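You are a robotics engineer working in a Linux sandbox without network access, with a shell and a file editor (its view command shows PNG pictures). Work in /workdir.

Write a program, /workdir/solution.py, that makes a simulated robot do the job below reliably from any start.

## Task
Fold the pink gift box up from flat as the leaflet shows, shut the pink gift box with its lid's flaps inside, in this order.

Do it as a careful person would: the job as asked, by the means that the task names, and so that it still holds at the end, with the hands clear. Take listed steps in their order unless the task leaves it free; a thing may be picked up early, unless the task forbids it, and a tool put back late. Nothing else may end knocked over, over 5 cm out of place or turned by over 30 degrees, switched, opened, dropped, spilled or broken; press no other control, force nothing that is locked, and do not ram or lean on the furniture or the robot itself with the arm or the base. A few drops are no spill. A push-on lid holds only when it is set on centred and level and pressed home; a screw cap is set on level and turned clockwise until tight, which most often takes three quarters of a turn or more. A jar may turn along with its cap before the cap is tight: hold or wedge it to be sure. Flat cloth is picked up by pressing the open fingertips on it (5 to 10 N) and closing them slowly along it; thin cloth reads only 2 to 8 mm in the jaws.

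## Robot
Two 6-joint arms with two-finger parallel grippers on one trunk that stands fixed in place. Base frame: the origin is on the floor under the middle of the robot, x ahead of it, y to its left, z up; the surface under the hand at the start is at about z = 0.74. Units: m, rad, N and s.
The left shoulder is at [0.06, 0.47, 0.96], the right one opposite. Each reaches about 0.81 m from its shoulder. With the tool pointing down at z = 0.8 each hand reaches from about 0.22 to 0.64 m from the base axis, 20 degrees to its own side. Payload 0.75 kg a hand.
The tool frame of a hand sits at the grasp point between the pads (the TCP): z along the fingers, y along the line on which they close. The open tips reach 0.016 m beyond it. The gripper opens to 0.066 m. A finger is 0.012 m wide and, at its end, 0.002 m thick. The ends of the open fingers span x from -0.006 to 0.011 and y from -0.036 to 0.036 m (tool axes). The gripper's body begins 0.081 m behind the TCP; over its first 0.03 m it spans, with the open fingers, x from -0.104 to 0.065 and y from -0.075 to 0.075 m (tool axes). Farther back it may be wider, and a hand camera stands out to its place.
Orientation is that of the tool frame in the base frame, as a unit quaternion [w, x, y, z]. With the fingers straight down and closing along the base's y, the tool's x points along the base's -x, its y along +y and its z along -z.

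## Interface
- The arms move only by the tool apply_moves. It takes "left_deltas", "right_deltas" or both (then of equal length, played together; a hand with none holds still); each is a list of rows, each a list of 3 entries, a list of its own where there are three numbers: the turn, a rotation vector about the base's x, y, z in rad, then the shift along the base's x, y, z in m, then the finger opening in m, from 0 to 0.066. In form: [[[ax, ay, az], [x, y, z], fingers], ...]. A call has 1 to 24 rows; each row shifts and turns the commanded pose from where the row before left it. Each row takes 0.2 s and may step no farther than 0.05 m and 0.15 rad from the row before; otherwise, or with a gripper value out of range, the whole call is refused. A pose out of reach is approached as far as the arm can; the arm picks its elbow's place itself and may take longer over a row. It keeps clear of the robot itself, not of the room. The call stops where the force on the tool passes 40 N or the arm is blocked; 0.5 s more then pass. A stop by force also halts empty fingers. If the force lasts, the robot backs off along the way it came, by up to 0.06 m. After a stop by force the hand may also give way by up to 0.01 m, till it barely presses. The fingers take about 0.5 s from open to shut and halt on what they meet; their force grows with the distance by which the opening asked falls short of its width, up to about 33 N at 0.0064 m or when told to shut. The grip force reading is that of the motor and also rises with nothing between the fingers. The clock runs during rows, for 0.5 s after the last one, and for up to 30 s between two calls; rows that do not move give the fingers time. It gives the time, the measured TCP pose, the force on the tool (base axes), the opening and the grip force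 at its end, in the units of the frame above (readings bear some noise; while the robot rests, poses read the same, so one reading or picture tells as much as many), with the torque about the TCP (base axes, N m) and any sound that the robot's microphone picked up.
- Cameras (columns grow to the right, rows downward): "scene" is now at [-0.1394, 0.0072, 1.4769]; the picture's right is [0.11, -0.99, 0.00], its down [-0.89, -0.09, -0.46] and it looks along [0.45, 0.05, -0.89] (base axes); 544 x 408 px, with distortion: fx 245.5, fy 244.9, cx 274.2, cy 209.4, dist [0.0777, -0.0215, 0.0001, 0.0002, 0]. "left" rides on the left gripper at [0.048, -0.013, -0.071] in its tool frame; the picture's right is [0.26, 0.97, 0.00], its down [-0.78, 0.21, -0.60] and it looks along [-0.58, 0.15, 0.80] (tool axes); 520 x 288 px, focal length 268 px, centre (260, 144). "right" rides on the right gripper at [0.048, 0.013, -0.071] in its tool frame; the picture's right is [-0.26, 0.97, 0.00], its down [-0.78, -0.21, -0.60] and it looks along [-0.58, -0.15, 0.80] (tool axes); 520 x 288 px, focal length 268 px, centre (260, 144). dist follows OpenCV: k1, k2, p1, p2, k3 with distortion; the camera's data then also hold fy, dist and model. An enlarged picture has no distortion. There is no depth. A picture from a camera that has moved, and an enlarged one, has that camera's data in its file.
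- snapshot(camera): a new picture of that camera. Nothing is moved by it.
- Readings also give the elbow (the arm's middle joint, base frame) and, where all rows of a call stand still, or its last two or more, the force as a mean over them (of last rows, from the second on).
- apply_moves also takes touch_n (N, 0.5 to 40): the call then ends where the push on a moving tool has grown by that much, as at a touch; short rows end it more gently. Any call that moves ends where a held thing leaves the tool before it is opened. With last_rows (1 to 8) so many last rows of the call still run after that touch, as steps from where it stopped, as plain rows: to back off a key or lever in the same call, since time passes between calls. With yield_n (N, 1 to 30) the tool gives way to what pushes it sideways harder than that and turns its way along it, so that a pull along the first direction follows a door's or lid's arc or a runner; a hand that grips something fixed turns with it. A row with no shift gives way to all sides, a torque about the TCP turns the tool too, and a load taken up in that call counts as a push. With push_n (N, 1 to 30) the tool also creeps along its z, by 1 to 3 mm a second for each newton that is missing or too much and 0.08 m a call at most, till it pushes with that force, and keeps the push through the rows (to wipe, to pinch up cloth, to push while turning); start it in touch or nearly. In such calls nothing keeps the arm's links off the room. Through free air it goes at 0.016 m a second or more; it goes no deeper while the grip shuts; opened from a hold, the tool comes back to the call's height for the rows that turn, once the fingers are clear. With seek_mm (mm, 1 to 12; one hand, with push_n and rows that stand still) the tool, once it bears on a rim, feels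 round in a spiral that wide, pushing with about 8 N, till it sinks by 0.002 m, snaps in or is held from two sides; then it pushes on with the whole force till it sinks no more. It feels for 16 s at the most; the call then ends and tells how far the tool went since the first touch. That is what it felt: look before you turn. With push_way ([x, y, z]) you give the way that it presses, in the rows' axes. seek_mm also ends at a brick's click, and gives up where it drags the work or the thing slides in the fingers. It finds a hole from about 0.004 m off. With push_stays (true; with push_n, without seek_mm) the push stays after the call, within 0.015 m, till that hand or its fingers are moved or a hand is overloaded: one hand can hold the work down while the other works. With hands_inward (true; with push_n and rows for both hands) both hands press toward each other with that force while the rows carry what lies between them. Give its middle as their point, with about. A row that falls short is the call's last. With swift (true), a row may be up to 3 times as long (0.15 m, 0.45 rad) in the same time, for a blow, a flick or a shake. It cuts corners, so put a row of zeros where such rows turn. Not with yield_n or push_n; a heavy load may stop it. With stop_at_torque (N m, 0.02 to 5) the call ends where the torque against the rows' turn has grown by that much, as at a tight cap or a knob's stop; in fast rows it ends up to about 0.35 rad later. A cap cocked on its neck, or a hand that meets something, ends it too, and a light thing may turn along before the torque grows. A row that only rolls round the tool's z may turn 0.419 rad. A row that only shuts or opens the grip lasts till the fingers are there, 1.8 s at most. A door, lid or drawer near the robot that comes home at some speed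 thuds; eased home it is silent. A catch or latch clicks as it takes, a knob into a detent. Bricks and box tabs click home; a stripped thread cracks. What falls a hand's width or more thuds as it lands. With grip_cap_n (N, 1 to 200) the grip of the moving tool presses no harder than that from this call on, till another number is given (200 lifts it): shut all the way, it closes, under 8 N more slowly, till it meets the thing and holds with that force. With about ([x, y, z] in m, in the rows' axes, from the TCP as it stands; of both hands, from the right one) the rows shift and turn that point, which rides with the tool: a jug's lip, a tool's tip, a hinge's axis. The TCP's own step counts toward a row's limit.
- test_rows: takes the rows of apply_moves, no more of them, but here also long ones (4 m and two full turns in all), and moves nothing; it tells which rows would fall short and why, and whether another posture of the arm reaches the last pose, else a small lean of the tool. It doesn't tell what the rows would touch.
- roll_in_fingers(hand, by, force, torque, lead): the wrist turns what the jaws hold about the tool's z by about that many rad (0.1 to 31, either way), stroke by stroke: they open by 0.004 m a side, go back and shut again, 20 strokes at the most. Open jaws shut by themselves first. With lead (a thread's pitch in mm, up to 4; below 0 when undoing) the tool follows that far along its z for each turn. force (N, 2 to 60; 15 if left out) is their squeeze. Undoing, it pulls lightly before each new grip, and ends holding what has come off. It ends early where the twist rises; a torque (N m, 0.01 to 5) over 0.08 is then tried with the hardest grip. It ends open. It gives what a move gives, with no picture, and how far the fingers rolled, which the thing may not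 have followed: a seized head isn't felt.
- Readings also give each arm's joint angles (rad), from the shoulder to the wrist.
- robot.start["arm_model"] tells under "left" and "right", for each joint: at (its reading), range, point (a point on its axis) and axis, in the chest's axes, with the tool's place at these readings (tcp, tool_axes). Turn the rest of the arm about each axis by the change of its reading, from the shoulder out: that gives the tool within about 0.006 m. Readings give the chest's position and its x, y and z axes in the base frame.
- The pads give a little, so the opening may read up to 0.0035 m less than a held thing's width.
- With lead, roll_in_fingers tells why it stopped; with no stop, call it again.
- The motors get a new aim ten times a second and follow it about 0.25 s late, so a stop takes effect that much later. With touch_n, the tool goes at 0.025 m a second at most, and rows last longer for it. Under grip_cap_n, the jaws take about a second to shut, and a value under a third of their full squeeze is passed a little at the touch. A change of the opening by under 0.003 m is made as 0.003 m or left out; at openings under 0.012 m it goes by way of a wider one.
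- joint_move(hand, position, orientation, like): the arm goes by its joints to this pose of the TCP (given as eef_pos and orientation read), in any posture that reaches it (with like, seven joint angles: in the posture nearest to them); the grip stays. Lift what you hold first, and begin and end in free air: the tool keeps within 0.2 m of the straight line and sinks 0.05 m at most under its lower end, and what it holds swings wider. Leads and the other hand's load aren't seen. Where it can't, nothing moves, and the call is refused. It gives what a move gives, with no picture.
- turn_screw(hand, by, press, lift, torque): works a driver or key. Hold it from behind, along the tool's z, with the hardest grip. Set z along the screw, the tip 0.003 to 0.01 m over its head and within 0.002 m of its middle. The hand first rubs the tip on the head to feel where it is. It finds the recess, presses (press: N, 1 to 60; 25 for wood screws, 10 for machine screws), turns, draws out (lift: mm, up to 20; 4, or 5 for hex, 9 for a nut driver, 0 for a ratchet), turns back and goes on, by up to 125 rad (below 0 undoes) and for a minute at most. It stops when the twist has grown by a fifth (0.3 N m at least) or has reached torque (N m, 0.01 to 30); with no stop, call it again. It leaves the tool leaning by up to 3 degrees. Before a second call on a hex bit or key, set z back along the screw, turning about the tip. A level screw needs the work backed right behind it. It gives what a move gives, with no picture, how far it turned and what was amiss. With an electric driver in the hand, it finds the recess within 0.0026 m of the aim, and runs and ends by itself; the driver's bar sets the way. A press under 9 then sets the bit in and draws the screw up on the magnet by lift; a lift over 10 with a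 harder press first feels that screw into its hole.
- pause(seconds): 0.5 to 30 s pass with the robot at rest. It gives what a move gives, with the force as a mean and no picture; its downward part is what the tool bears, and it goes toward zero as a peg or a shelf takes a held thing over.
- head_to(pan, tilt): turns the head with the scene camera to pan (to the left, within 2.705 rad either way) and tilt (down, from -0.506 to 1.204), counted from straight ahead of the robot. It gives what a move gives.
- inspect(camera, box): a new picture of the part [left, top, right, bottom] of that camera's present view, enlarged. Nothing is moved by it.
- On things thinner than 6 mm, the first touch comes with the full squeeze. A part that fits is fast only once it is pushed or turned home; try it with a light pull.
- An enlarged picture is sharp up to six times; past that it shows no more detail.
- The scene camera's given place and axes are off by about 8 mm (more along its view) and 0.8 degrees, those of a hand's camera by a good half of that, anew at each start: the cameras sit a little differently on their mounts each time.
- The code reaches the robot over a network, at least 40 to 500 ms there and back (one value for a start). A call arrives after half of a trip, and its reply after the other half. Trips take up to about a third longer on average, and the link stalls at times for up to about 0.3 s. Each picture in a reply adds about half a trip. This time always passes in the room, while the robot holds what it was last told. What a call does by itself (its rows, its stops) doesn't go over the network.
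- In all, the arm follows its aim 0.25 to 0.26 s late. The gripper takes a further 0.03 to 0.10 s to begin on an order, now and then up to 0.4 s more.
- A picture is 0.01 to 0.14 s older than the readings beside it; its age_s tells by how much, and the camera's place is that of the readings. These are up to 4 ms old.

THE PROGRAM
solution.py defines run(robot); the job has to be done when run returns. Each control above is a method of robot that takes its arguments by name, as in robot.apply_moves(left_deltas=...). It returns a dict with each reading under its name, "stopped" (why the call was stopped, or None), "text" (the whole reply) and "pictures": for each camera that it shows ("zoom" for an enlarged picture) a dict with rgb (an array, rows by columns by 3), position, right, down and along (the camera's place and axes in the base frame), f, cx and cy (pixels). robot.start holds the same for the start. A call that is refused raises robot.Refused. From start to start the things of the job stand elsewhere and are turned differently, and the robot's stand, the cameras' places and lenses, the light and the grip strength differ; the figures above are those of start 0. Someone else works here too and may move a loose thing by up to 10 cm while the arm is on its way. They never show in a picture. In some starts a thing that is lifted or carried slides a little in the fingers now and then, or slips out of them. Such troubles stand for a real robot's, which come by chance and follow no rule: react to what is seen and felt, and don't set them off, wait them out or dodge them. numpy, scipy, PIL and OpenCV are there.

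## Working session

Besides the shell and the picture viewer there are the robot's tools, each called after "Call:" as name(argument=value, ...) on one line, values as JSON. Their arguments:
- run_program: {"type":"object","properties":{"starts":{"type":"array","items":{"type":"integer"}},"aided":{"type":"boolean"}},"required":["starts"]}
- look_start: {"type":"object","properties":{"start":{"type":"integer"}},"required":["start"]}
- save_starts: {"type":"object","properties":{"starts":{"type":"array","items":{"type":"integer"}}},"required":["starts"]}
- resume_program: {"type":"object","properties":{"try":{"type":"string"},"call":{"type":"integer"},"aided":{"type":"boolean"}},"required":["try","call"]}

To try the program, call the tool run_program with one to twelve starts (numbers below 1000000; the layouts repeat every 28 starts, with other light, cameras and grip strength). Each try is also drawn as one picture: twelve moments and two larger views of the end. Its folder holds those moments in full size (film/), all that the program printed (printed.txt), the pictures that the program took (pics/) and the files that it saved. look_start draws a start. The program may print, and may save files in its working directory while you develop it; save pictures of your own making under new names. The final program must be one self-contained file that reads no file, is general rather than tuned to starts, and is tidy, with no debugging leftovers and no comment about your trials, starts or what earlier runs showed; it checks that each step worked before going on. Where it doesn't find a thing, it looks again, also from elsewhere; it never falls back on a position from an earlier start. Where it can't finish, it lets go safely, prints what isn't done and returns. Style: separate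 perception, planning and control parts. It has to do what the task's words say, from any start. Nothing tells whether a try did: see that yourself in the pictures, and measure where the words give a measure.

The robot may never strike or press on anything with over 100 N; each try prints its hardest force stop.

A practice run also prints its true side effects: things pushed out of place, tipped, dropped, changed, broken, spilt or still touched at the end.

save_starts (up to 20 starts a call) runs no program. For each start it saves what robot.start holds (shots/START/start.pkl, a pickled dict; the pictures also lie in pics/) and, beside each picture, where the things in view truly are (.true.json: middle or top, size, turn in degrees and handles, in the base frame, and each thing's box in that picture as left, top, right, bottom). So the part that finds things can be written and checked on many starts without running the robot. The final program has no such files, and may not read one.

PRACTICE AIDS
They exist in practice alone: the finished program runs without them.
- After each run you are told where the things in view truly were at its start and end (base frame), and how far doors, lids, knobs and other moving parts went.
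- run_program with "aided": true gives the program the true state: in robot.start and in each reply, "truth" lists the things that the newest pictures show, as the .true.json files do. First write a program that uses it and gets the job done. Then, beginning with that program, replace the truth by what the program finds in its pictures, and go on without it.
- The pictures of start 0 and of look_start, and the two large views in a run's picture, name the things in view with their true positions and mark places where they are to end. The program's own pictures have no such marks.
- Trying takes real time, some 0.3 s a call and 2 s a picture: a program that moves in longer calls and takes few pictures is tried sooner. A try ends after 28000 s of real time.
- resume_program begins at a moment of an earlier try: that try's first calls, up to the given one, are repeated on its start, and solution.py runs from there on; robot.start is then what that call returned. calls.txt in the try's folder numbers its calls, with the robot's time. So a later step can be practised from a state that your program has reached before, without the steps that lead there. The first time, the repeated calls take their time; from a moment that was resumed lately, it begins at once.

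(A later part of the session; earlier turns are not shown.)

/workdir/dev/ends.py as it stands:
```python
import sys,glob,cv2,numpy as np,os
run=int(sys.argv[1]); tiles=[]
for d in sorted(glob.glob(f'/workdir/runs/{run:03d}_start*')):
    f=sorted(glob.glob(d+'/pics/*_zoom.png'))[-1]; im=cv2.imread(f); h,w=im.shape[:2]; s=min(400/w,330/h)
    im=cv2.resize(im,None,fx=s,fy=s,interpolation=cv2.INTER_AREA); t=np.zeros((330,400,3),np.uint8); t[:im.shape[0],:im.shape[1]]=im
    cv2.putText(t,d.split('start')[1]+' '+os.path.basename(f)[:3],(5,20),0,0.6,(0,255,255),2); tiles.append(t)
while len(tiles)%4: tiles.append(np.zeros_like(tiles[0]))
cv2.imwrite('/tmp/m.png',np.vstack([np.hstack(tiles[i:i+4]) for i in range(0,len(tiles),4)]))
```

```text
truly, at the end (base frame, m): pink gift box middle [0.417, -0.022, 0.741], turned -2.0 degrees; pink gift box wall top middle [0.414, -0.096, 0.784], turned to 92.5 degrees (shut 90.0, open 0.0); pink gift box front wall middle [0.414, -0.099, 0.763], turned to 89.3 degrees (shut 90.0, open 0.0); pink gift box inner wall middle [0.415, -0.092, 0.763], turned to 86.6 degrees (shut 90.0, open 0.0); pink gift box lid flap middle [0.415, -0.088, 0.764], turned to 85.3 degrees (shut 90.0, open 0.0); pink gift box back wall middle [0.42, 0.055, 0.763], turned to 87.2 degrees (shut 90.0, open 0.0); pink gift box left back ear middle [0.352, 0.053, 0.763], turned to 89.3 degrees (shut 90.0, open 0.0); pink gift box lid middle [0.417, -0.015, 0.783], turned to 94.3 degrees (shut 90.0, open 0.0); pink gift box left side middle [0.325, -0.019, 0.763], turned to 89.4 degrees (shut 90.0, open 0.0); pink gift box left lid wing middle [0.333, -0.015, 0.766], turned to 97.9 degrees (shut 90.0, open 0.0); pink gift box right lid wing middle [0.502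, -0.021, 0.766], turned to 98.7 degrees (shut 90.0, open 0.0); pink gift box right side middle [0.509, -0.026, 0.763], turned to 89.4 degrees (shut 90.0, open 0.0); blue vent cap middle [0.495, 0.56, 0.748], turned -90.0 degrees; leaflet middle [0.741, 0.013, 0.873], turned -90.0 degrees; refill bottle middle [0.585, 0.56, 0.767], turned -90.0 degrees
truly, parts that move: pink gift box left lid wing turns from 90 (shut) to 0 (open) degrees: 0 at the start, -1.5 to 172 on the way, 97.9 at the end; pink gift box left front ear turns from 90 (shut) to 0 (open) degrees: -0 at the start, -0.2 to 154 on the way, 89.5 at the end; pink gift box lid turns from 90 (shut) to 0 (open) degrees: 0 at the start, -1.9 to 94.3 on the way, 94.3 at the end; pink gift box lid flap turns from 90 (shut) to 0 (open) degrees: 0 at the start, 0 to 119 on the way, 85.3 at the end; pink gift box left side turns from 90 (shut) to 0 (open) degrees: 0 at the start, 0 to 133.9 on the way, 89.4 at the end; pink gift box left back ear turns from 90 (shut) to 0 (open) degrees: 0 at the start, 0 to 152 on the way, 89.3 at the end; pink gift box back wall turns from 90 (shut) to 0 (open) degrees: -0 at the start, -2 to 90.7 on the way, 87.2 at the end; pink gift box right lid wing turns from 90 (shut) to 0 (open) degrees: 0 at the start, 0 to 172 on the way, 98.7 at the end
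Done: the box is folded up and its lid is shut.

start 142: the program ran to its end; ended at 1297 s after 618 calls; force stops 0; side effects: none; picture: runs/118_start142/film.png
truly, at the start (base frame, m): pink gift box middle [0.483, -0.078, 0.741], turned -177.0 degrees; pink gift box right front ear middle [0.364, 0.016, 0.741], turned to -0.0 degrees (shut 90.0, open 0.0); pink gift box right lid wing middle [0.39, -0.278, 0.741], turned to 0.0 degrees (shut 90.0, open 0.0); pink gift box inner wall middle [0.475, 0.069, 0.741], turned to 0.0 degrees (shut 90.0, open 0.0); pink gift box wall top middle [0.476, 0.045, 0.741], turned to -0.0 degrees (shut 90.0, open 0.0); pink gift box front wall middle [0.477, 0.02, 0.741], turned to -0.0 degrees (shut 90.0, open 0.0); pink gift box right back ear middle [0.375, -0.182, 0.741], turned to 0.0 degrees (shut 90.0, open 0.0); pink gift box right side middle [0.37, -0.084, 0.741], turned to 0.0 degrees (shut 90.0, open 0.0); pink gift box lid middle [0.493, -0.269, 0.741], turned to 0.0 degrees (shut 90.0, open 0.0); pink gift box back wall middle [0.488, -0.176, 0.741], turned to -0.0 degrees (shut 90.0, open 0.0); pink gift box lid flap middle [0.498, -0.358, 0.741], turned to 0.0 degrees (shut 90.0, open 0.0); pink gift box left front ear middle [0.59, 0.028, 0.741], turned to -0.0 degrees (shut 90.0, open 0.0); pink gift box left lid wing middle [0.596, -0.267, 0.741], turned to 0.0 degrees (shut 90.0, open 0.0); pink gift box left back ear middle [0.601, -0.17, 0.741], turned to 0.0 degrees (shut 90.0, open 0.0); pink gift box left side middle [0.596, -0.072, 0.741], turned to 0.0 degrees (shut 90.0, open 0.0); leaflet middle [0.725, -0.051, 0.873], turned -85.0 degrees
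truly, at the end (base frame, m): pink gift box middle [0.409, 0.014, 0.741], turned -178.0 degrees; pink gift box wall top middle [0.406, 0.087, 0.784], turned to 94.6 degrees (shut 90.0, open 0.0); pink gift box front wall middle [0.406, 0.09, 0.763], turned to 89.4 degrees (shut 90.0, open 0.0); pink gift box inner wall middle [0.406, 0.083, 0.763], turned to 84.4 degrees (shut 90.0, open 0.0); pink gift box lid flap middle [0.407, 0.079, 0.764], turned to 85.3 degrees (shut 90.0, open 0.0); pink gift box back wall middle [0.412, -0.064, 0.763], turned to 87.2 degrees (shut 90.0, open 0.0); pink gift box right back ear middle [0.344, -0.062, 0.763], turned to 89.3 degrees (shut 90.0, open 0.0); pink gift box lid middle [0.409, 0.007, 0.783], turned to 94.2 degrees (shut 90.0, open 0.0); pink gift box right lid wing middle [0.325, 0.006, 0.767], turned to 98.4 degrees (shut 90.0, open 0.0); pink gift box right side middle [0.317, 0.01, 0.763], turned to 89.7 degrees (shut 90.0, open 0.0); pink gift box left lid wing middle [0.494, 0.012, 0.767], turned to 98.6 degrees (shut 90.0, open 0.0); pink gift box left side middle [0.5, 0.017, 0.763], turned to 89.7 degrees (shut 90.0, open 0.0); blue vent cap middle [0.495, 0.51, 0.748], turned -90.0 degrees; refill bottle middle [0.585, 0.51, 0.767], turned -90.0 degrees; leaflet middle [0.725, -0.051, 0.873], turned -85.0 degrees; parts block middle [0.53, 0.61, 0.763], turned -90.0 degrees
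truly, parts that move: pink gift box right front ear turns from 90 (shut) to 0 (open) degrees: -0 at the start, -0.5 to 151.1 on the way, 89.5 at the end; pink gift box right lid wing turns from 90 (shut) to 0 (open) degrees: 0 at the start, -1.4 to 172 on the way, 98.4 at the end; pink gift box inner wall turns from 90 (shut) to 0 (open) degrees: 0 at the start, 0 to 110.5 on the way, 84.4 at the end; pink gift box wall top turns from 90 (shut) to 0 (open) degrees: -0 at the start, -0.3 to 98.6 on the way, 94.6 at the end; pink gift box front wall turns from 90 (shut) to 0 (open) degrees: -0 at the start, -3.6 to 91.4 on the way, 89.4 at the end; pink gift box right back ear turns from 90 (shut) to 0 (open) degrees: 0 at the start, -0.4 to 150.9 on the way, 89.3 at the end; pink gift box right side turns from 90 (shut) to 0 (open) degrees: 0 at the start, 0 to 134.5 on the way, 89.7 at the end; pink gift box lid turns from 90 (shut) to 0 (open) degrees: 0 at the start, -1.6 to 94.2 on the way, 94.2 at the end
Done: the box is folded up and its lid is shut.

start 143: the program ran to its end; ended at 1222 s after 623 calls; force stops 0; side effects: none; picture: runs/118_start143/film.png
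truly, at the start (base frame, m): pink gift box middle [0.467, -0.048, 0.741], turned 0.0 degrees; pink gift box inner wall middle [0.468, -0.196, 0.741], turned to 0.0 degrees (shut 90.0, open 0.0); pink gift box wall top middle [0.468, -0.171, 0.741], turned to -0.0 degrees (shut 90.0, open 0.0); pink gift box front wall middle [0.468, -0.146, 0.741], turned to -0.0 degrees (shut 90.0, open 0.0); pink gift box left front ear middle [0.355, -0.149, 0.741], turned to -0.0 degrees (shut 90.0, open 0.0); pink gift box left back ear middle [0.354, 0.049, 0.741], turned to 0.0 degrees (shut 90.0, open 0.0); pink gift box left lid wing middle [0.363, 0.145, 0.741], turned to 0.0 degrees (shut 90.0, open 0.0); pink gift box right front ear middle [0.581, -0.148, 0.741], turned to -0.0 degrees (shut 90.0, open 0.0); pink gift box back wall middle [0.467, 0.05, 0.741], turned to -0.0 degrees (shut 90.0, open 0.0); pink gift box lid middle [0.466, 0.143, 0.741], turned to 0.0 degrees (shut 90.0, open 0.0); pink gift box left side middle [0.354, -0.049, 0.741], turned to 0.0 degrees (shut 90.0, open 0.0); pink gift box lid flap middle [0.466, 0.232, 0.741], turned to 0.0 degrees (shut 90.0, open 0.0); pink gift box right side middle [0.581, -0.047, 0.741], turned to 0.0 degrees (shut 90.0, open 0.0); pink gift box right lid wing middle [0.57, 0.147, 0.741], turned to 0.0 degrees (shut 90.0, open 0.0); pink gift box right back ear middle [0.58, 0.05, 0.741], turned to 0.0 degrees (shut 90.0, open 0.0); leaflet middle [0.737, 0.015, 0.873], turned -88.0 degrees
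truly, at the end (base frame, m): pink gift box middle [0.414, -0.023, 0.741], turned -1.0 degrees; pink gift box wall top middle [0.413, -0.096, 0.784], turned to 91.6 degrees (shut 90.0, open 0.0); pink gift box front wall middle [0.413, -0.1, 0.763], turned to 89.3 degrees (shut 90.0, open 0.0); pink gift box inner wall middle [0.413, -0.093, 0.763], turned to 87.4 degrees (shut 90.0, open 0.0); pink gift box lid flap middle [0.413, -0.088, 0.764], turned to 85.3 degrees (shut 90.0, open 0.0); pink gift box back wall middle [0.416, 0.055, 0.763], turned to 87.2 degrees (shut 90.0, open 0.0); pink gift box left back ear middle [0.349, 0.052, 0.763], turned to 89.3 degrees (shut 90.0, open 0.0); pink gift box lid middle [0.415, -0.016, 0.783], turned to 94.2 degrees (shut 90.0, open 0.0); pink gift box left side middle [0.323, -0.021, 0.763], turned to 89.4 degrees (shut 90.0, open 0.0); pink gift box left lid wing middle [0.33, -0.016, 0.766], turned to 98.4 degrees (shut 90.0, open 0.0); pink gift box right lid wing middle [0.499, -0.02, 0.766], turned to 98.8 degrees (shut 90.0, open 0.0); pink gift box right side middle [0.506, -0.025, 0.763], turned to 89.4 degrees (shut 90.0, open 0.0); blue vent cap middle [0.495, 0.51, 0.748], turned -90.0 degrees; refill bottle middle [0.585, 0.51, 0.767], turned -90.0 degrees; leaflet middle [0.737, 0.015, 0.873], turned -88.0 degrees; parts block middle [0.53, 0.61, 0.763], turned -90.0 degrees
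truly, parts that move: pink gift box inner wall turns from 90 (shut) to 0 (open) degrees: 0 at the start, 0 to 110.8 on the way, 87.4 at the end; pink gift box wall top turns from 90 (shut) to 0 (open) degrees: -0 at the start, -0.2 to 98.3 on the way, 91.6 at the end; pink gift box front wall turns from 90 (shut) to 0 (open) degrees: -0 at the start, -1.8 to 91.3 on the way, 89.3 at the end; pink gift box left front ear turns from 90 (shut) to 0 (open) degrees: -0 at the start, -0 to 151.8 on the way, 89.5 at the end; pink gift box left back ear turns from 90 (shut) to 0 (open) degrees: 0 at the start, -0.1 to 153.2 on the way, 89.3 at the end; pink gift box left lid wing turns from 90 (shut) to 0 (open) degrees: 0 at the start, -1.5 to 172 on the way, 98.4 at the end; pink gift box right front ear turns from 90 (shut) to 0 (open) degrees: -0 at the start, -1.1 to 148.8 on the way, 89.5 at the end; pink gift box back wall turns from 90 (shut) to 0 (open) degrees: -0 at the start, -1 to 90.6 on the way, 87.2 at the end
While rolling the front wall in: the front wall does not close.
Done: the box is folded up and its lid is shut.

start 144: the program ran to its end; ended at 1301 s after 574 calls; force stops 0; side effects: none; picture: runs/118_start144/film.png
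truly, at the start (base frame, m): pink gift box middle [0.491, -0.042, 0.741], turned 4.0 degrees; pink gift box left lid wing middle [0.374, 0.145, 0.741], turned to 0.0 degrees (shut 90.0, open 0.0); pink gift box left back ear middle [0.371, 0.048, 0.741], turned to 0.0 degrees (shut 90.0, open 0.0); pink gift box lid middle [0.477, 0.149, 0.741], turned to 0.0 degrees (shut 90.0, open 0.0); pink gift box back wall middle [0.484, 0.056, 0.741], turned to -0.0 degrees (shut 90.0, open 0.0); pink gift box lid flap middle [0.471, 0.237, 0.741], turned to 0.0 degrees (shut 90.0, open 0.0); pink gift box left front ear middle [0.385, -0.15, 0.741], turned to -0.0 degrees (shut 90.0, open 0.0); pink gift box left side middle [0.378, -0.05, 0.741], turned to 0.0 degrees (shut 90.0, open 0.0); pink gift box right lid wing middle [0.58, 0.159, 0.741], turned to 0.0 degrees (shut 90.0, open 0.0); pink gift box right back ear middle [0.597, 0.064, 0.741], turned to 0.0 degrees (shut 90.0, open 0.0); pink gift box front wall middle [0.498, -0.14, 0.741], turned to -0.0 degrees (shut 90.0, open 0.0); pink gift box wall top middle [0.5, -0.165, 0.741], turned to -0.0 degrees (shut 90.0, open 0.0); pink gift box inner wall middle [0.501, -0.189, 0.741], turned to 0.0 degrees (shut 90.0, open 0.0); pink gift box right side middle [0.604, -0.034, 0.741], turned to 0.0 degrees (shut 90.0, open 0.0); leaflet middle [0.747, 0.009, 0.873], turned -90.0 degrees; pink gift box right front ear middle [0.611, -0.134, 0.741], turned to -0.0 degrees (shut 90.0, open 0.0)
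truly, at the end (base frame, m): pink gift box middle [0.417, -0.023, 0.741], turned 1.0 degrees; pink gift box wall top middle [0.418, -0.096, 0.785], turned to 83.6 degrees (shut 90.0, open 0.0); pink gift box front wall middle [0.418, -0.1, 0.763], turned to 89.3 degrees (shut 90.0, open 0.0); pink gift box inner wall middle [0.418, -0.092, 0.764], turned to 95.4 degrees (shut 90.0, open 0.0); pink gift box lid flap middle [0.418, -0.088, 0.765], turned to 86.0 degrees (shut 90.0, open 0.0); pink gift box back wall middle [0.415, 0.055, 0.763], turned to 87.2 degrees (shut 90.0, open 0.0); pink gift box left back ear middle [0.348, 0.05, 0.763], turned to 89.3 degrees (shut 90.0, open 0.0); pink gift box lid middle [0.417, -0.016, 0.784], turned to 93.6 degrees (shut 90.0, open 0.0); pink gift box left lid wing middle [0.332, -0.02, 0.767], turned to 99.2 degrees (shut 90.0, open 0.0); pink gift box left side middle [0.325, -0.024, 0.763], turned to 89.2 degrees (shut 90.0, open 0.0); pink gift box right lid wing middle [0.501, -0.017, 0.767], turned to 99.6 degrees (shut 90.0, open 0.0); pink gift box right side middle [0.508, -0.021, 0.763], turned to 89.2 degrees (shut 90.0, open 0.0); blue vent cap middle [0.495, 0.56, 0.748], turned -90.0 degrees; leaflet middle [0.747, 0.009, 0.873], turned -90.0 degrees; refill bottle middle [0.585, 0.56, 0.767], turned -90.0 degrees
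truly, parts that move: pink gift box left lid wing turns from 90 (shut) to 0 (open) degrees: 0 at the start, -1.4 to 172 on the way, 99.2 at the end; pink gift box left back ear turns from 90 (shut) to 0 (open) degrees: 0 at the start, 0 to 151.3 on the way, 89.3 at the end; pink gift box lid turns from 90 (shut) to 0 (open) degrees: 0 at the start, -1.6 to 93.6 on the way, 93.6 at the end; pink gift box back wall turns from 90 (shut) to 0 (open) degrees: -0 at the start, -2 to 90.6 on the way, 87.2 at the end; pink gift box lid flap turns from 90 (shut) to 0 (open) degrees: 0 at the start, 0 to 118.9 on the way, 86 at the end; pink gift box left front ear turns from 90 (shut) to 0 (open) degrees: -0 at the start, -0.2 to 151.9 on the way, 89.5 at the end; pink gift box left side turns from 90 (shut) to 0 (open) degrees: 0 at the start, 0 to 133.7 on the way, 89.2 at the end; pink gift box right lid wing turns from 90 (shut) to 0 (open) degrees: 0 at the start, -0.1 to 172 on the way, 99.6 at the end
Done: the box is folded up and its lid is shut.

start 145: the program ran to its end; ended at 1335 s after 608 calls; force stops 0; side effects: none; picture: runs/118_start145/film.png
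truly, at the start (base frame, m): pink gift box middle [0.48, -0.045, 0.741], turned -2.0 degrees; pink gift box left back ear middle [0.371, 0.057, 0.741], turned to 0.0 degrees (shut 90.0, open 0.0); pink gift box left front ear middle [0.363, -0.141, 0.741], turned to -0.0 degrees (shut 90.0, open 0.0); pink gift box inner wall middle [0.474, -0.193, 0.741], turned to 0.0 degrees (shut 90.0, open 0.0); pink gift box left lid wing middle [0.384, 0.153, 0.741], turned to 0.0 degrees (shut 90.0, open 0.0); pink gift box wall top middle [0.475, -0.168, 0.741], turned to -0.0 degrees (shut 90.0, open 0.0); pink gift box front wall middle [0.476, -0.143, 0.741], turned to -0.0 degrees (shut 90.0, open 0.0); pink gift box left side middle [0.367, -0.041, 0.741], turned to 0.0 degrees (shut 90.0, open 0.0); pink gift box back wall middle [0.484, 0.053, 0.741], turned to -0.0 degrees (shut 90.0, open 0.0); pink gift box lid middle [0.488, 0.146, 0.741], turned to 0.0 degrees (shut 90.0, open 0.0); pink gift box right front ear middle [0.589, -0.15, 0.741], turned to -0.0 degrees (shut 90.0, open 0.0); pink gift box lid flap middle [0.491, 0.235, 0.741], turned to 0.0 degrees (shut 90.0, open 0.0); pink gift box right side middle [0.593, -0.05, 0.741], turned to 0.0 degrees (shut 90.0, open 0.0); pink gift box right back ear middle [0.597, 0.048, 0.741], turned to 0.0 degrees (shut 90.0, open 0.0); pink gift box right lid wing middle [0.591, 0.145, 0.741], turned to 0.0 degrees (shut 90.0, open 0.0); leaflet middle [0.74, -0.005, 0.873], turned -90.0 degrees
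truly, at the end (base frame, m): pink gift box middle [0.418, -0.017, 0.741], turned -1.0 degrees; pink gift box wall top middle [0.417, -0.091, 0.784], turned to 92.9 degrees (shut 90.0, open 0.0); pink gift box front wall middle [0.417, -0.094, 0.763], turned to 89.3 degrees (shut 90.0, open 0.0); pink gift box inner wall middle [0.417, -0.087, 0.763], turned to 86.2 degrees (shut 90.0, open 0.0); pink gift box lid flap middle [0.417, -0.083, 0.763], turned to 85.0 degrees (shut 90.0, open 0.0); pink gift box left back ear middle [0.351, 0.057, 0.763], turned to 89.3 degrees (shut 90.0, open 0.0); pink gift box back wall middle [0.418, 0.06, 0.763], turned to 87.2 degrees (shut 90.0, open 0.0); pink gift box lid middle [0.418, -0.01, 0.782], turned to 94.5 degrees (shut 90.0, open 0.0); pink gift box left side middle [0.326, -0.016, 0.763], turned to 89.4 degrees (shut 90.0, open 0.0); pink gift box left lid wing middle [0.333, -0.012, 0.766], turned to 98.8 degrees (shut 90.0, open 0.0); pink gift box right lid wing middle [0.502, -0.014, 0.766], turned to 99.2 degrees (shut 90.0, open 0.0); pink gift box right side middle [0.509, -0.019, 0.763], turned to 89.4 degrees (shut 90.0, open 0.0); blue vent cap middle [0.495, 0.56, 0.748], turned -90.0 degrees; leaflet middle [0.74, -0.005, 0.873], turned -90.0 degrees; refill bottle middle [0.585, 0.56, 0.767], turned -90.0 degrees
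truly, parts that move: pink gift box left back ear turns from 90 (shut) to 0 (open) degrees: 0 at the start, 0 to 151.5 on the way, 89.3 at the end; pink gift box left front ear turns from 90 (shut) to 0 (open) degrees: -0 at the start, -0.2 to 152.1 on the way, 89.5 at the end; pink gift box inner wall turns from 90 (shut) to 0 (open) degrees: 0 at the start, 0 to 111.1 on the way, 86.2 at the end; pink gift box left lid wing turns from 90 (shut) to 0 (open) degrees: 0 at the start, -1.4 to 172 on the way, 98.8 at the end; pink gift box wall top turns from 90 (shut) to 0 (open) degrees: -0 at the start, -0.2 to 98.7 on the way, 92.9 at the end; pink gift box front wall turns from 90 (shut) to 0 (open) degrees: -0 at the start, -2 to 91.3 on the way, 89.3 at the end; pink gift box left side turns from 90 (shut) to 0 (open) degrees: 0 at the start, 0 to 133.9 on the way, 89.4 at the end; pink gift box back wall turns from 90 (shut) to 0 (open) degrees: -0 at the start, -1.9 to 90.6 on the way, 87.2 at the end
Done: the box is folded up and its lid is shut.

start 146: the program ran to its end; ended at 1147 s after 576 calls; force stops 0; side effects: none; picture: runs/118_start146/film.png
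truly, at the start (base frame, m): pink gift box middle [0.472, -0.111, 0.741], turned -1.0 degrees; pink gift box inner wall middle [0.469, -0.258, 0.741], turned to 0.0 degrees (shut 90.0, open 0.0); pink gift box wall top middle [0.469, -0.234, 0.741], turned to -0.0 degrees (shut 90.0, open 0.0); pink gift box front wall middle [0.47, -0.209, 0.741], turned to -0.0 degrees (shut 90.0, open 0.0); pink gift box left front ear middle [0.357, -0.209, 0.741], turned to -0.0 degrees (shut 90.0, open 0.0); pink gift box right front ear middle [0.583, -0.213, 0.741], turned to -0.0 degrees (shut 90.0, open 0.0); pink gift box left side middle [0.358, -0.109, 0.741], turned to 0.0 degrees (shut 90.0, open 0.0); pink gift box left lid wing middle [0.372, 0.085, 0.741], turned to 0.0 degrees (shut 90.0, open 0.0); pink gift box left back ear middle [0.36, -0.011, 0.741], turned to 0.0 degrees (shut 90.0, open 0.0); pink gift box right side middle [0.585, -0.113, 0.741], turned to 0.0 degrees (shut 90.0, open 0.0); pink gift box lid middle [0.475, 0.08, 0.741], turned to 0.0 degrees (shut 90.0, open 0.0); pink gift box back wall middle [0.473, -0.013, 0.741], turned to -0.0 degrees (shut 90.0, open 0.0); pink gift box lid flap middle [0.477, 0.169, 0.741], turned to 0.0 degrees (shut 90.0, open 0.0); pink gift box right back ear middle [0.586, -0.015, 0.741], turned to 0.0 degrees (shut 90.0, open 0.0); leaflet middle [0.727, 0.0, 0.873], turned -90.0 degrees; pink gift box right lid wing middle [0.578, 0.081, 0.741], turned to 0.0 degrees (shut 90.0, open 0.0)
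truly, at the end (base frame, m): pink gift box middle [0.415, -0.03, 0.741], turned 1.0 degrees; pink gift box wall top middle [0.416, -0.103, 0.784], turned to 92.4 degrees (shut 90.0, open 0.0); pink gift box front wall middle [0.416, -0.106, 0.763], turned to 89.3 degrees (shut 90.0, open 0.0); pink gift box inner wall middle [0.416, -0.099, 0.763], turned to 86.7 degrees (shut 90.0, open 0.0); pink gift box lid flap middle [0.416, -0.095, 0.763], turned to 85.2 degrees (shut 90.0, open 0.0); pink gift box back wall middle [0.414, 0.048, 0.763], turned to 87.2 degrees (shut 90.0, open 0.0); pink gift box left back ear middle [0.346, 0.043, 0.763], turned to 89.3 degrees (shut 90.0, open 0.0); pink gift box lid middle [0.415, -0.022, 0.783], turned to 94.3 degrees (shut 90.0, open 0.0); pink gift box left side middle [0.323, -0.031, 0.763], turned to 89.4 degrees (shut 90.0, open 0.0); pink gift box left lid wing middle [0.33, -0.026, 0.766], turned to 98.7 degrees (shut 90.0, open 0.0); pink gift box right side middle [0.507, -0.028, 0.763], turned to 89.4 degrees (shut 90.0, open 0.0); blue vent cap middle [0.495, 0.56, 0.748], turned -90.0 degrees; leaflet middle [0.727, 0.0, 0.873], turned -90.0 degrees; refill bottle middle [0.585, 0.56, 0.767], turned -90.0 degrees
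truly, parts that move: pink gift box inner wall turns from 90 (shut) to 0 (open) degrees: 0 at the start, 0 to 110.6 on the way, 86.7 at the end; pink gift box wall top turns from 90 (shut) to 0 (open) degrees: -0 at the start, -0.3 to 98.7 on the way, 92.4 at the end; pink gift box front wall turns from 90 (shut) to 0 (open) degrees: -0 at the start, -1.1 to 91.6 on the way, 89.3 at the end; pink gift box left front ear turns from 90 (shut) to 0 (open) degrees: -0 at the start, -0.6 to 150.5 on the way, 89.5 at the end; pink gift box right front ear turns from 90 (shut) to 0 (open) degrees: -0 at the start, -1.2 to 146.6 on the way, 89.5 at the end; pink gift box left side turns from 90 (shut) to 0 (open) degrees: 0 at the start, 0 to 133.8 on the way, 89.4 at the end; pink gift box left lid wing turns from 90 (shut) to 0 (open) degrees: 0 at the start, -1.5 to 172 on the way, 98.7 at the end; pink gift box left back ear turns from 90 (shut) to 0 (open) degrees: 0 at the start, 0 to 149.9 on the way, 89.3 at the end
Done: the box is folded up and its lid is shut.

start 147: the program ran to its end; ended at 1144 s after 591 calls; force stops 1, the hardest at 40 N; side effects: none; picture: runs/118_start147/film.png
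truly, at the start (base frame, m): pink gift box middle [0.457, -0.088, 0.741], turned 1.0 degrees; pink gift box left back ear middle [0.342, 0.007, 0.741], turned to 0.0 degrees (shut 90.0, open 0.0); pink gift box left lid wing middle [0.349, 0.104, 0.741], turned to 0.0 degrees (shut 90.0, open 0.0); pink gift box left front ear middle [0.346, -0.191, 0.741], turned to -0.0 degrees (shut 90.0, open 0.0); pink gift box inner wall middle [0.461, -0.235, 0.741], turned to 0.0 degrees (shut 90.0, open 0.0); pink gift box wall top middle [0.46, -0.211, 0.741], turned to -0.0 degrees (shut 90.0, open 0.0); pink gift box left side middle [0.344, -0.09, 0.741], turned to 0.0 degrees (shut 90.0, open 0.0); pink gift box front wall middle [0.459, -0.186, 0.741], turned to -0.0 degrees (shut 90.0, open 0.0); pink gift box back wall middle [0.454, 0.011, 0.741], turned to -0.0 degrees (shut 90.0, open 0.0); pink gift box lid middle [0.452, 0.104, 0.741], turned to -0.0 degrees (shut 90.0, open 0.0); pink gift box lid flap middle [0.45, 0.192, 0.741], turned to 0.0 degrees (shut 90.0, open 0.0); pink gift box right front ear middle [0.572, -0.185, 0.741], turned to -0.0 degrees (shut 90.0, open 0.0); pink gift box right lid wing middle [0.555, 0.109, 0.741], turned to 0.0 degrees (shut 90.0, open 0.0); pink gift box right back ear middle [0.567, 0.013, 0.741], turned to 0.0 degrees (shut 90.0, open 0.0); pink gift box right side middle [0.57, -0.085, 0.741], turned to 0.0 degrees (shut 90.0, open 0.0)
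truly, at the end (base frame, m): pink gift box middle [0.421, -0.027, 0.741], turned -1.0 degrees; pink gift box wall top middle [0.419, -0.101, 0.784], turned to 91.9 degrees (shut 90.0, open 0.0); pink gift box front wall middle [0.419, -0.104, 0.763], turned to 89.3 degrees (shut 90.0, open 0.0); pink gift box inner wall middle [0.419, -0.097, 0.763], turned to 87.2 degrees (shut 90.0, open 0.0); pink gift box lid flap middle [0.419, -0.092, 0.763], turned to 85.0 degrees (shut 90.0, open 0.0); pink gift box left back ear middle [0.355, 0.048, 0.763], turned to 89.3 degrees (shut 90.0, open 0.0); pink gift box back wall middle [0.422, 0.05, 0.763], turned to 87.2 degrees (shut 90.0, open 0.0); pink gift box lid middle [0.421, -0.02, 0.782], turned to 94.5 degrees (shut 90.0, open 0.0); pink gift box left side middle [0.329, -0.025, 0.763], turned to 89.4 degrees (shut 90.0, open 0.0); pink gift box left lid wing middle [0.336, -0.021, 0.766], turned to 98.6 degrees (shut 90.0, open 0.0); pink gift box right lid wing middle [0.505, -0.024, 0.766], turned to 98.6 degrees (shut 90.0, open 0.0); pink gift box right side middle [0.512, -0.029, 0.763], turned to 89.4 degrees (shut 90.0, open 0.0); blue vent cap middle [0.495, 0.51, 0.748], turned -90.0 degrees; refill bottle middle [0.585, 0.51, 0.767], turned -90.0 degrees; leaflet middle [0.738, -0.05, 0.873], turned -88.0 degrees
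truly, parts that move: pink gift box left back ear turns from 90 (shut) to 0 (open) degrees: 0 at the start, 0 to 151.3 on the way, 89.3 at the end; pink gift box left lid wing turns from 90 (shut) to 0 (open) degrees: 0 at the start, -1.4 to 172 on the way, 98.6 at the end; pink gift box left front ear turns from 90 (shut) to 0 (open) degrees: -0 at the start, -0 to 153.3 on the way, 89.5 at the end; pink gift box inner wall turns from 90 (shut) to 0 (open) degrees: 0 at the start, 0 to 110.3 on the way, 87.2 at the end; pink gift box wall top turns from 90 (shut) to 0 (open) degrees: -0 at the start, -0.3 to 98.7 on the way, 91.9 at the end; pink gift box left side turns from 90 (shut) to 0 (open) degrees: 0 at the start, 0 to 133.5 on the way, 89.4 at the end; pink gift box front wall turns from 90 (shut) to 0 (open) degrees: -0 at the start, -0.9 to 91.5 on the way, 89.3 at the end; pink gift box back wall turns from 90 (shut) to 0 (open) degrees: -0 at the start, -1.7 to 90.6 on the way, 87.2 at the end
While raising the sides: a move was stopped in row 6 (right hand): the force on the tool passed its limit at 40 N.
Done: the box is folded up and its lid is shut.
```

```bash
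cd /workdir && python3 dev/ends.py 118; cmp solution.py dev/final_candidate4.py && echo same; cat runs/118_start147/printed.txt; grep -n -i "stop" runs/118_start147/calls.txt | head; ls runs/118_start147 | head
```

```text
same
While raising the sides: a move was stopped in row 6 (right hand): the force on the tool passed its limit at 40 N.
Done: the box is folded up and its lid is shut.
calls.txt
film
film.png
pics
printed.txt
solution.py
```

View /tmp/m.png

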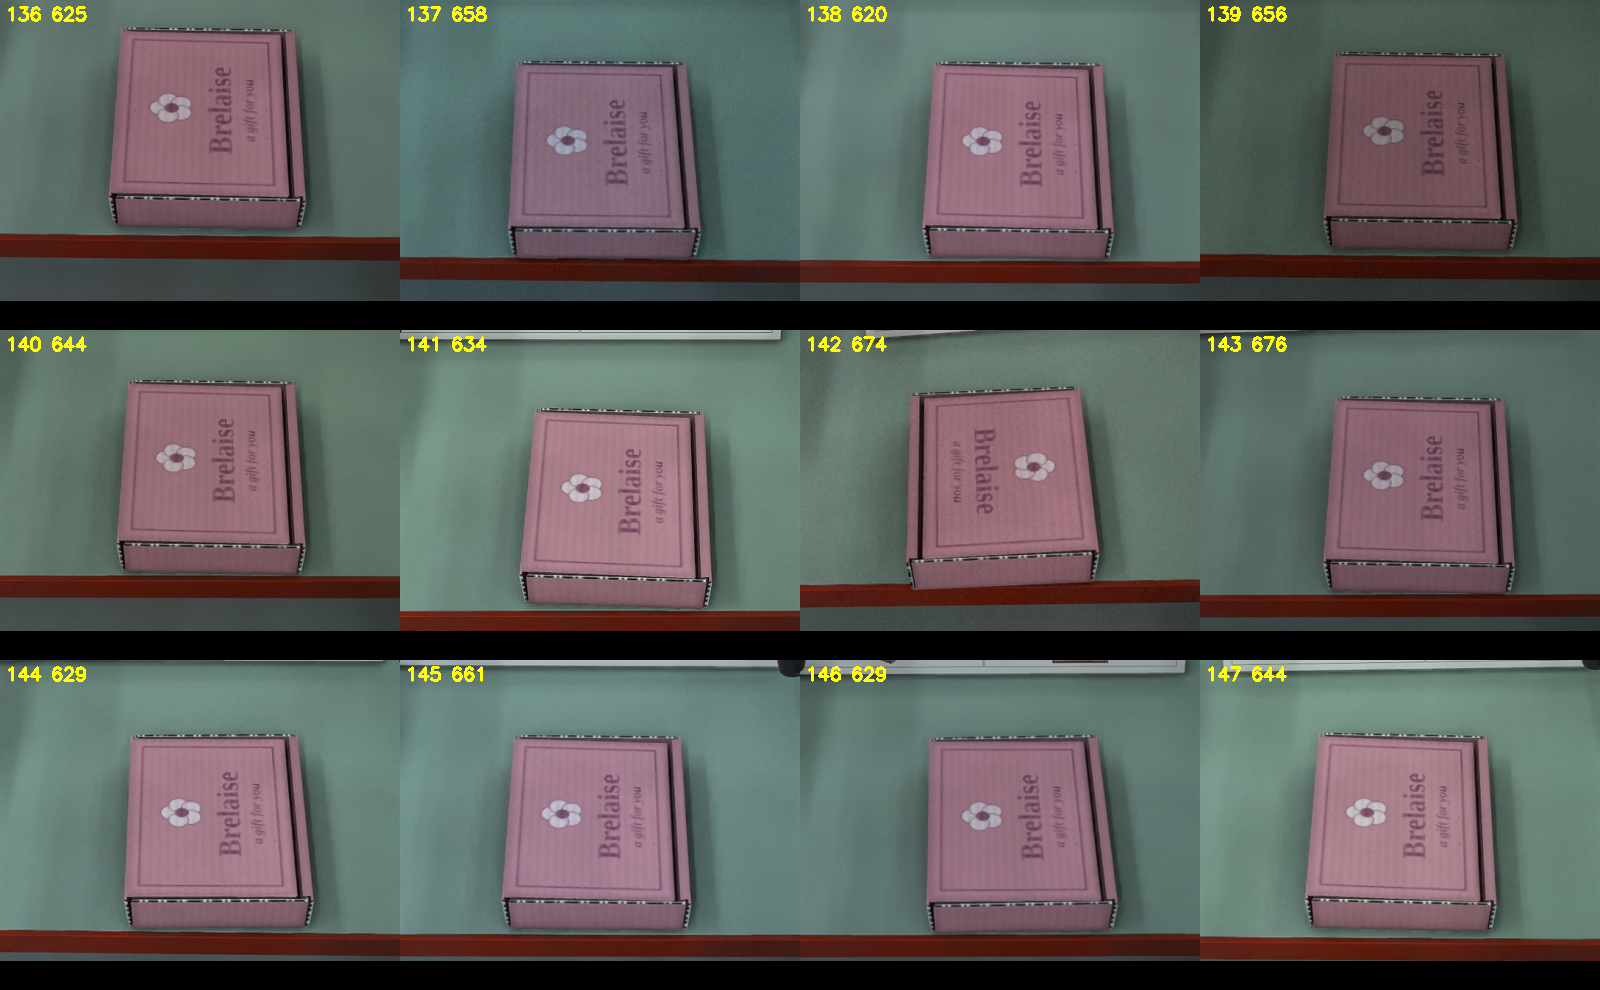

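```bash
cd /workdir && head -50 runs/118_start147/calls.txt | cut -c1-220; echo; for s in $(seq 136 147); do echo -n "$s: "; grep -c -i click runs/118_start$s/calls.txt; done; grep -n "locked" src/*.py; echo; for d in runs/*; do if [ -f $d/solution.py ] && ! grep -q "^UNTIL=" $d/solution.py && grep -q "class Job" $d/solution.py; then echo -n "$(basename $d) "; fi; done
```

```text
1 0.8 s joint_move
2 1.8 s joint_move
3 4.4 s apply_moves
4 5.7 s head_to
5 6.9 s pause
6 7.1 s snapshot
7 7.3 s inspect
8 10.2 s inspect
9 12.4 s apply_moves
10 12.6 s snapshot
11 15.4 s apply_moves
12 15.5 s snapshot
13 19.9 s apply_moves
14 20.1 s snapshot
15 22.2 s apply_moves
16 22.4 s snapshot
17 24.8 s apply_moves
18 25.0 s snapshot
19 28.9 s apply_moves
20 29.1 s snapshot
21 33.9 s apply_moves
22 38.0 s apply_moves
23 38.1 s snapshot
24 41.7 s apply_moves
25 41.9 s snapshot
26 46.3 s apply_moves
27 49.2 s apply_moves
28 51.3 s apply_moves
29 51.5 s snapshot
30 54.3 s apply_moves
31 54.4 s snapshot
32 58.9 s apply_moves
33 59.0 s snapshot
34 61.0 s apply_moves
35 61.2 s snapshot
36 63.6 s apply_moves
37 63.8 s snapshot
38 67.8 s apply_moves
39 67.9 s snapshot
40 72.6 s apply_moves
41 76.7 s apply_moves
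42 76.8 s snapshot
43 80.4 s apply_moves
44 80.6 s snapshot
45 85.1 s apply_moves
46 88.0 s apply_moves
47 88.2 s inspect
48 96.2 s apply_moves
49 96.3 s inspect
50 96.8 s snapshot

136: 0
137: 0
138: 0
139: 0
140: 0
141: 0
142: 0
143: 0
144: 0
145: 0
146: 0
147: 0
src/e_job.py:356:    def locked(self):
src/e_job.py:439:        self.hold_down(-end, wall_top() if self.locked else self.pressing_pose(-end, 0, -end * 145))
src/e_job.py:538:        if not self.locked:
src/e_job.py:540:        if self.locked:
src/e_job.py:555:                if not self.locked:
src/e_job.py:560:            if self.locked:
src/e_job.py:693:        if not self.locked:

095_start101 095_start20 095_start21 095_start22 095_start23 095_start24 095_start25 095_start26 095_start27 095_start86 098_start112 098_start113 098_start114 098_start115 098_start116 098_start117 098_start118 098_start119 098_start120 098_start121 098_start122 098_start123 107_start124 107_start125 107_start126 107_start127 107_start128 107_start129 107_start130 107_start131 107_start132 107_start133 107_start134 107_start135 118_start136 118_start137 118_start138 118_start139 118_start140 118_start141 118_start142 118_start143 118_start144 118_start145 118_start146 118_start147 
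```

View /workdir/runs/118_start147/film.png

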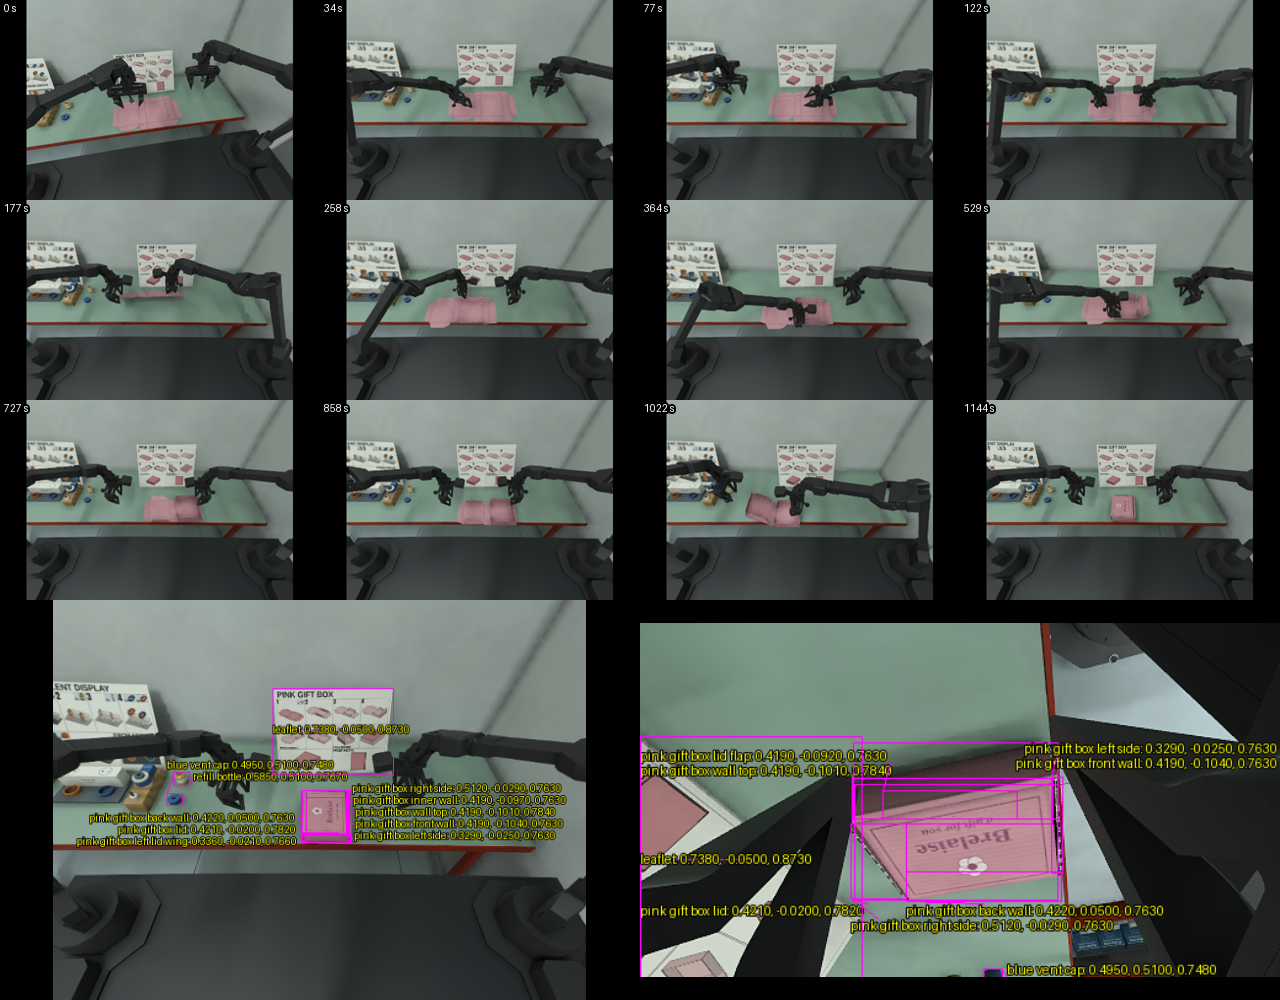

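View /workdir/runs/118_start144/film.png

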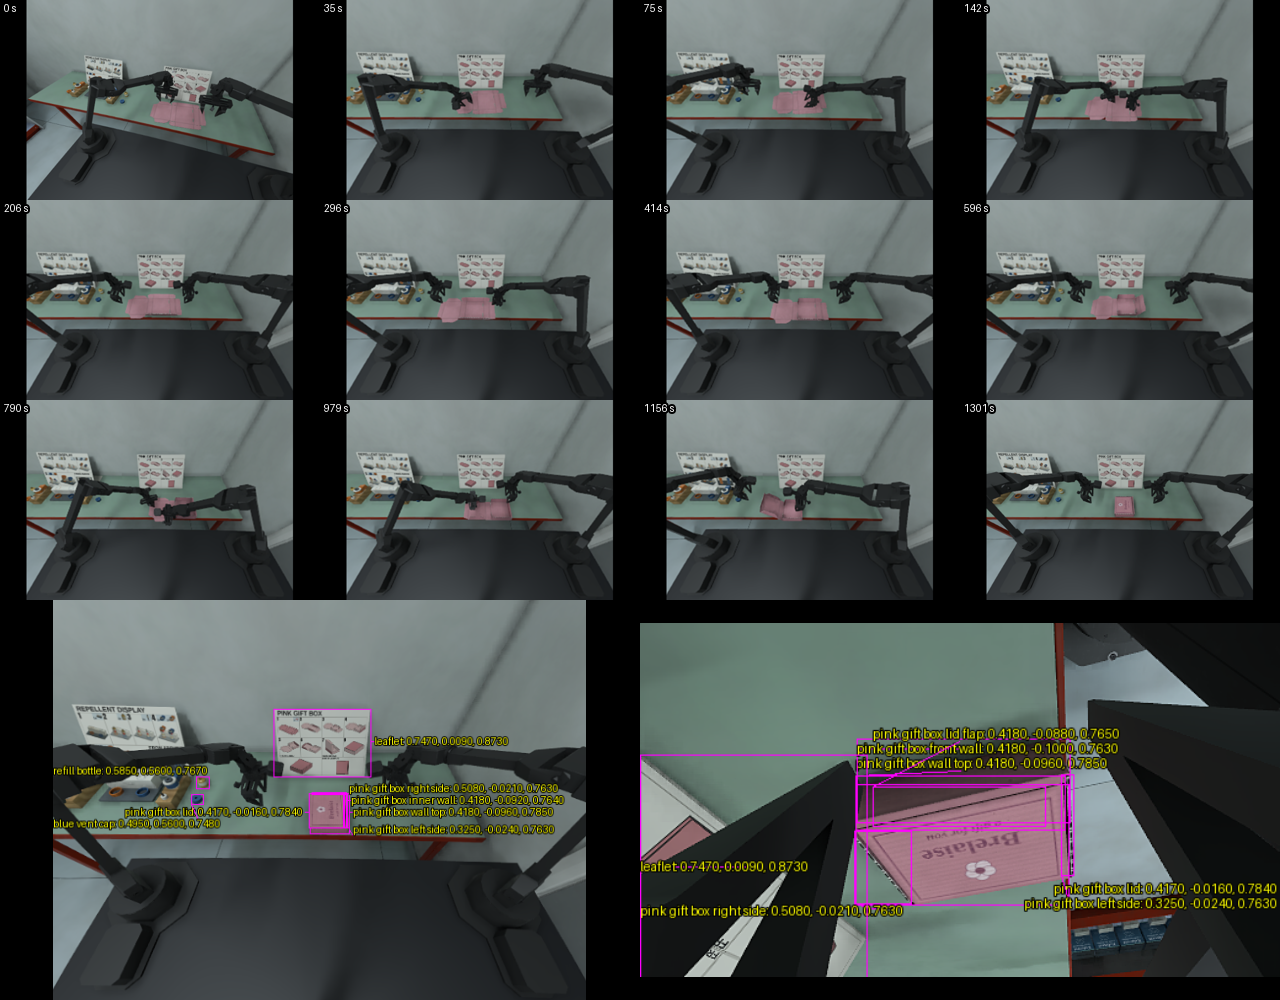

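```bash
cd /workdir && sed -n 350,362p src/e_job.py; sed -n 675,758p src/e_job.py; sed -n 50,85p runs/118_start147/calls.txt; ls runs/118_start147/pics | grep png | head -45; ls runs | grep -E "^00[0-4]"; for d in runs/00[0-3]*; do echo $d; head -c 300 $d/printed.txt; done
```

```text
class Job(Bench):
    """The leaflet's steps. Card springs back, so each panel is bent well past where it has to stay."""

    @property
    def locked(self):
        return self.motion.clicks >= 2

    def take(self, hand, crease, holder):
        """Get a panel into the jaws and upright; while it is scooped up, the other hand holds the card at holder."""
        start = self.folds[crease.name]
        self.expect({crease.name: start})
        self.go(FRONT, lid_press(171).raised(100), free=True)

    def shut_lid(self):
        self.bring(LID_STATION, slack=3)
        if self.slope < 169:
            self.swing_lid_over()
            self.tuck_flap()
        else:
            self.come(FRONT, lid_press(168))
        self.press_lid()

    def next_step(self):
        """What is to be done next, by the state of the box: its name, method and arguments."""
        folds = self.folds
        if self.edge is None:
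            return 'finding the box', self.calibrate, ()
        if folds['front wall'] < 70:
            self.motion.clicks = 0
        if not self.locked:
            if folds['far side'] < 17:
                return 'raising the sides', self.start_pair, (SIDES,)
            for flank, which in FLANKS.items():
                if folds[which + ' side'] < 62:
                    return f'raising the {which} side', self.fold_up, (SIDES, flank)
            for end in (LID, FRONT):
                for flank in (FAR, NEAR):
                    name = f'{FLANKS[flank]} {ENDS[end]} ear'
                    if folds[name] < 66:
                        return 'turning in the ' + name, self.fold_ear, (flank, end)
            if folds['front wall'] < 30:
                return 'raising the front wall', self.raise_front, ()
            return 'rolling the front wall in', self.roll_front, ()
        if self.slope < 25:
            for flank, which in FLANKS.items():
                if folds[which + ' back ear'] < 76:  # it would wedge the back wall
                    return f'turning in the {which} back ear', self.fold_ear, (flank, LID)
            if folds['far wing'] < 17:
                return 'raising the wings', self.start_pair, (WINGS,)
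            for flank, which in FLANKS.items():
                if folds[which + ' wing'] < 60:
                    return f'raising the {which} wing', self.fold_up, (WINGS, flank)
            for flank, which in FLANKS.items():
                if folds[which + ' wing'] < 88:
                    return f'setting the {which} wing', self.flatten_wing, (flank,)
            if folds['flap'] < 50:
                return "raising the lid's flap", self.fold_flap, ()
            return 'raising the back wall', self.raise_back, ()
        if self.slope < 177.5:
            return 'shutting the lid', self.shut_lid, ()
        return None

    def attempt(self, name, method, arguments):
        try:
            method(*arguments)
        except Mishap as mishap:
            print(f'While {name}: {mishap}.')
            self.retreat()
            return False
        return True

    def check(self):
        """Read the state of the box; where that fails, look again from elsewhere."""
        return any(self.attempt('looking at the box', self.survey, (pan,)) for pan in (None, 15, -15, 0))

    def work(self):
        """Do one step after another, each a few times at most; gives the name of the one that is left undone."""
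        tries = Counter()
        while (step := self.next_step()) is not None:
            name = step[0]
            tries[name] += 1
            if tries[name] > 4:
                return name
            self.attempt(*step)
            if self.edge is not None and not self.check():
                return name
        return None


def run(robot):
    undone = Job(robot).work()
    if undone:
        print(f'Not done: {undone}, and all that comes after it.')
    else:
        print('Done: the box is folded up and its lid is shut.')
50 96.8 s snapshot
51 97.1 s snapshot
52 102.3 s apply_moves
53 102.5 s inspect
54 104.1 s apply_moves
55 105.3 s apply_moves
56 107.2 s apply_moves
57 108.5 s apply_moves
58 110.0 s apply_moves
59 111.3 s apply_moves
60 112.5 s apply_moves
61 113.4 s joint_move
62 114.3 s joint_move
63 116.5 s apply_moves
64 116.7 s inspect
65 117.1 s snapshot
66 117.4 s snapshot
67 122.3 s apply_moves
68 122.5 s inspect
69 124.0 s apply_moves
70 125.3 s apply_moves
71 128.8 s apply_moves
72 129.0 s inspect
73 131.1 s apply_moves
74 131.3 s inspect
75 132.6 s apply_moves
76 134.3 s apply_moves
77 134.5 s inspect
78 139.0 s apply_moves
79 139.2 s inspect
80 140.7 s apply_moves
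81 141.8 s apply_moves
82 143.0 s apply_moves
83 144.9 s apply_moves
84 145.1 s inspect
85 146.6 s apply_moves
000_left.png
000_right.png
000_scene.png
007_scene.png
008_zoom.png
009_zoom.png
012_left.png
014_left.png
017_left.png
019_left.png
021_left.png
024_left.png
028_left.png
031_left.png
036_right.png
039_right.png
041_right.png
044_right.png
046_right.png
049_right.png
053_right.png
055_right.png
059_zoom.png
062_zoom.png
063_left.png
064_right.png
067_zoom.png
080_zoom.png
081_left.png
082_right.png
085_zoom.png
090_zoom.png
092_zoom.png
095_zoom.png
098_zoom.png
103_zoom.png
115_zoom.png
132_zoom.png
133_left.png
134_right.png
138_zoom.png
143_zoom.png
148_zoom.png
150_zoom.png
156_zoom.png
002_start1
003_start0
004_start0
runs/002_start1
runs/003_start0
t: 1.9
left_eef_pos: [0.3375, 0.3482, 0.9891]
left_orientation: [-0.01, 0.001, 1.0, 0.003]
left_wrist_force: [7.4, -2.4, 1.8]
left_moment: [0.09, 0.25, 0.02]
left_gripper_width: 0.0659
left_finger_force: 0.0
left_joint angles: [0.412, -0.14, 0.0, 1.969, 0.002, 1.333, 0.41]
left_elbow: [0.076, 0.463,head: cannot open 'runs/002_start1/printed.txt' for reading: No such file or directory
```

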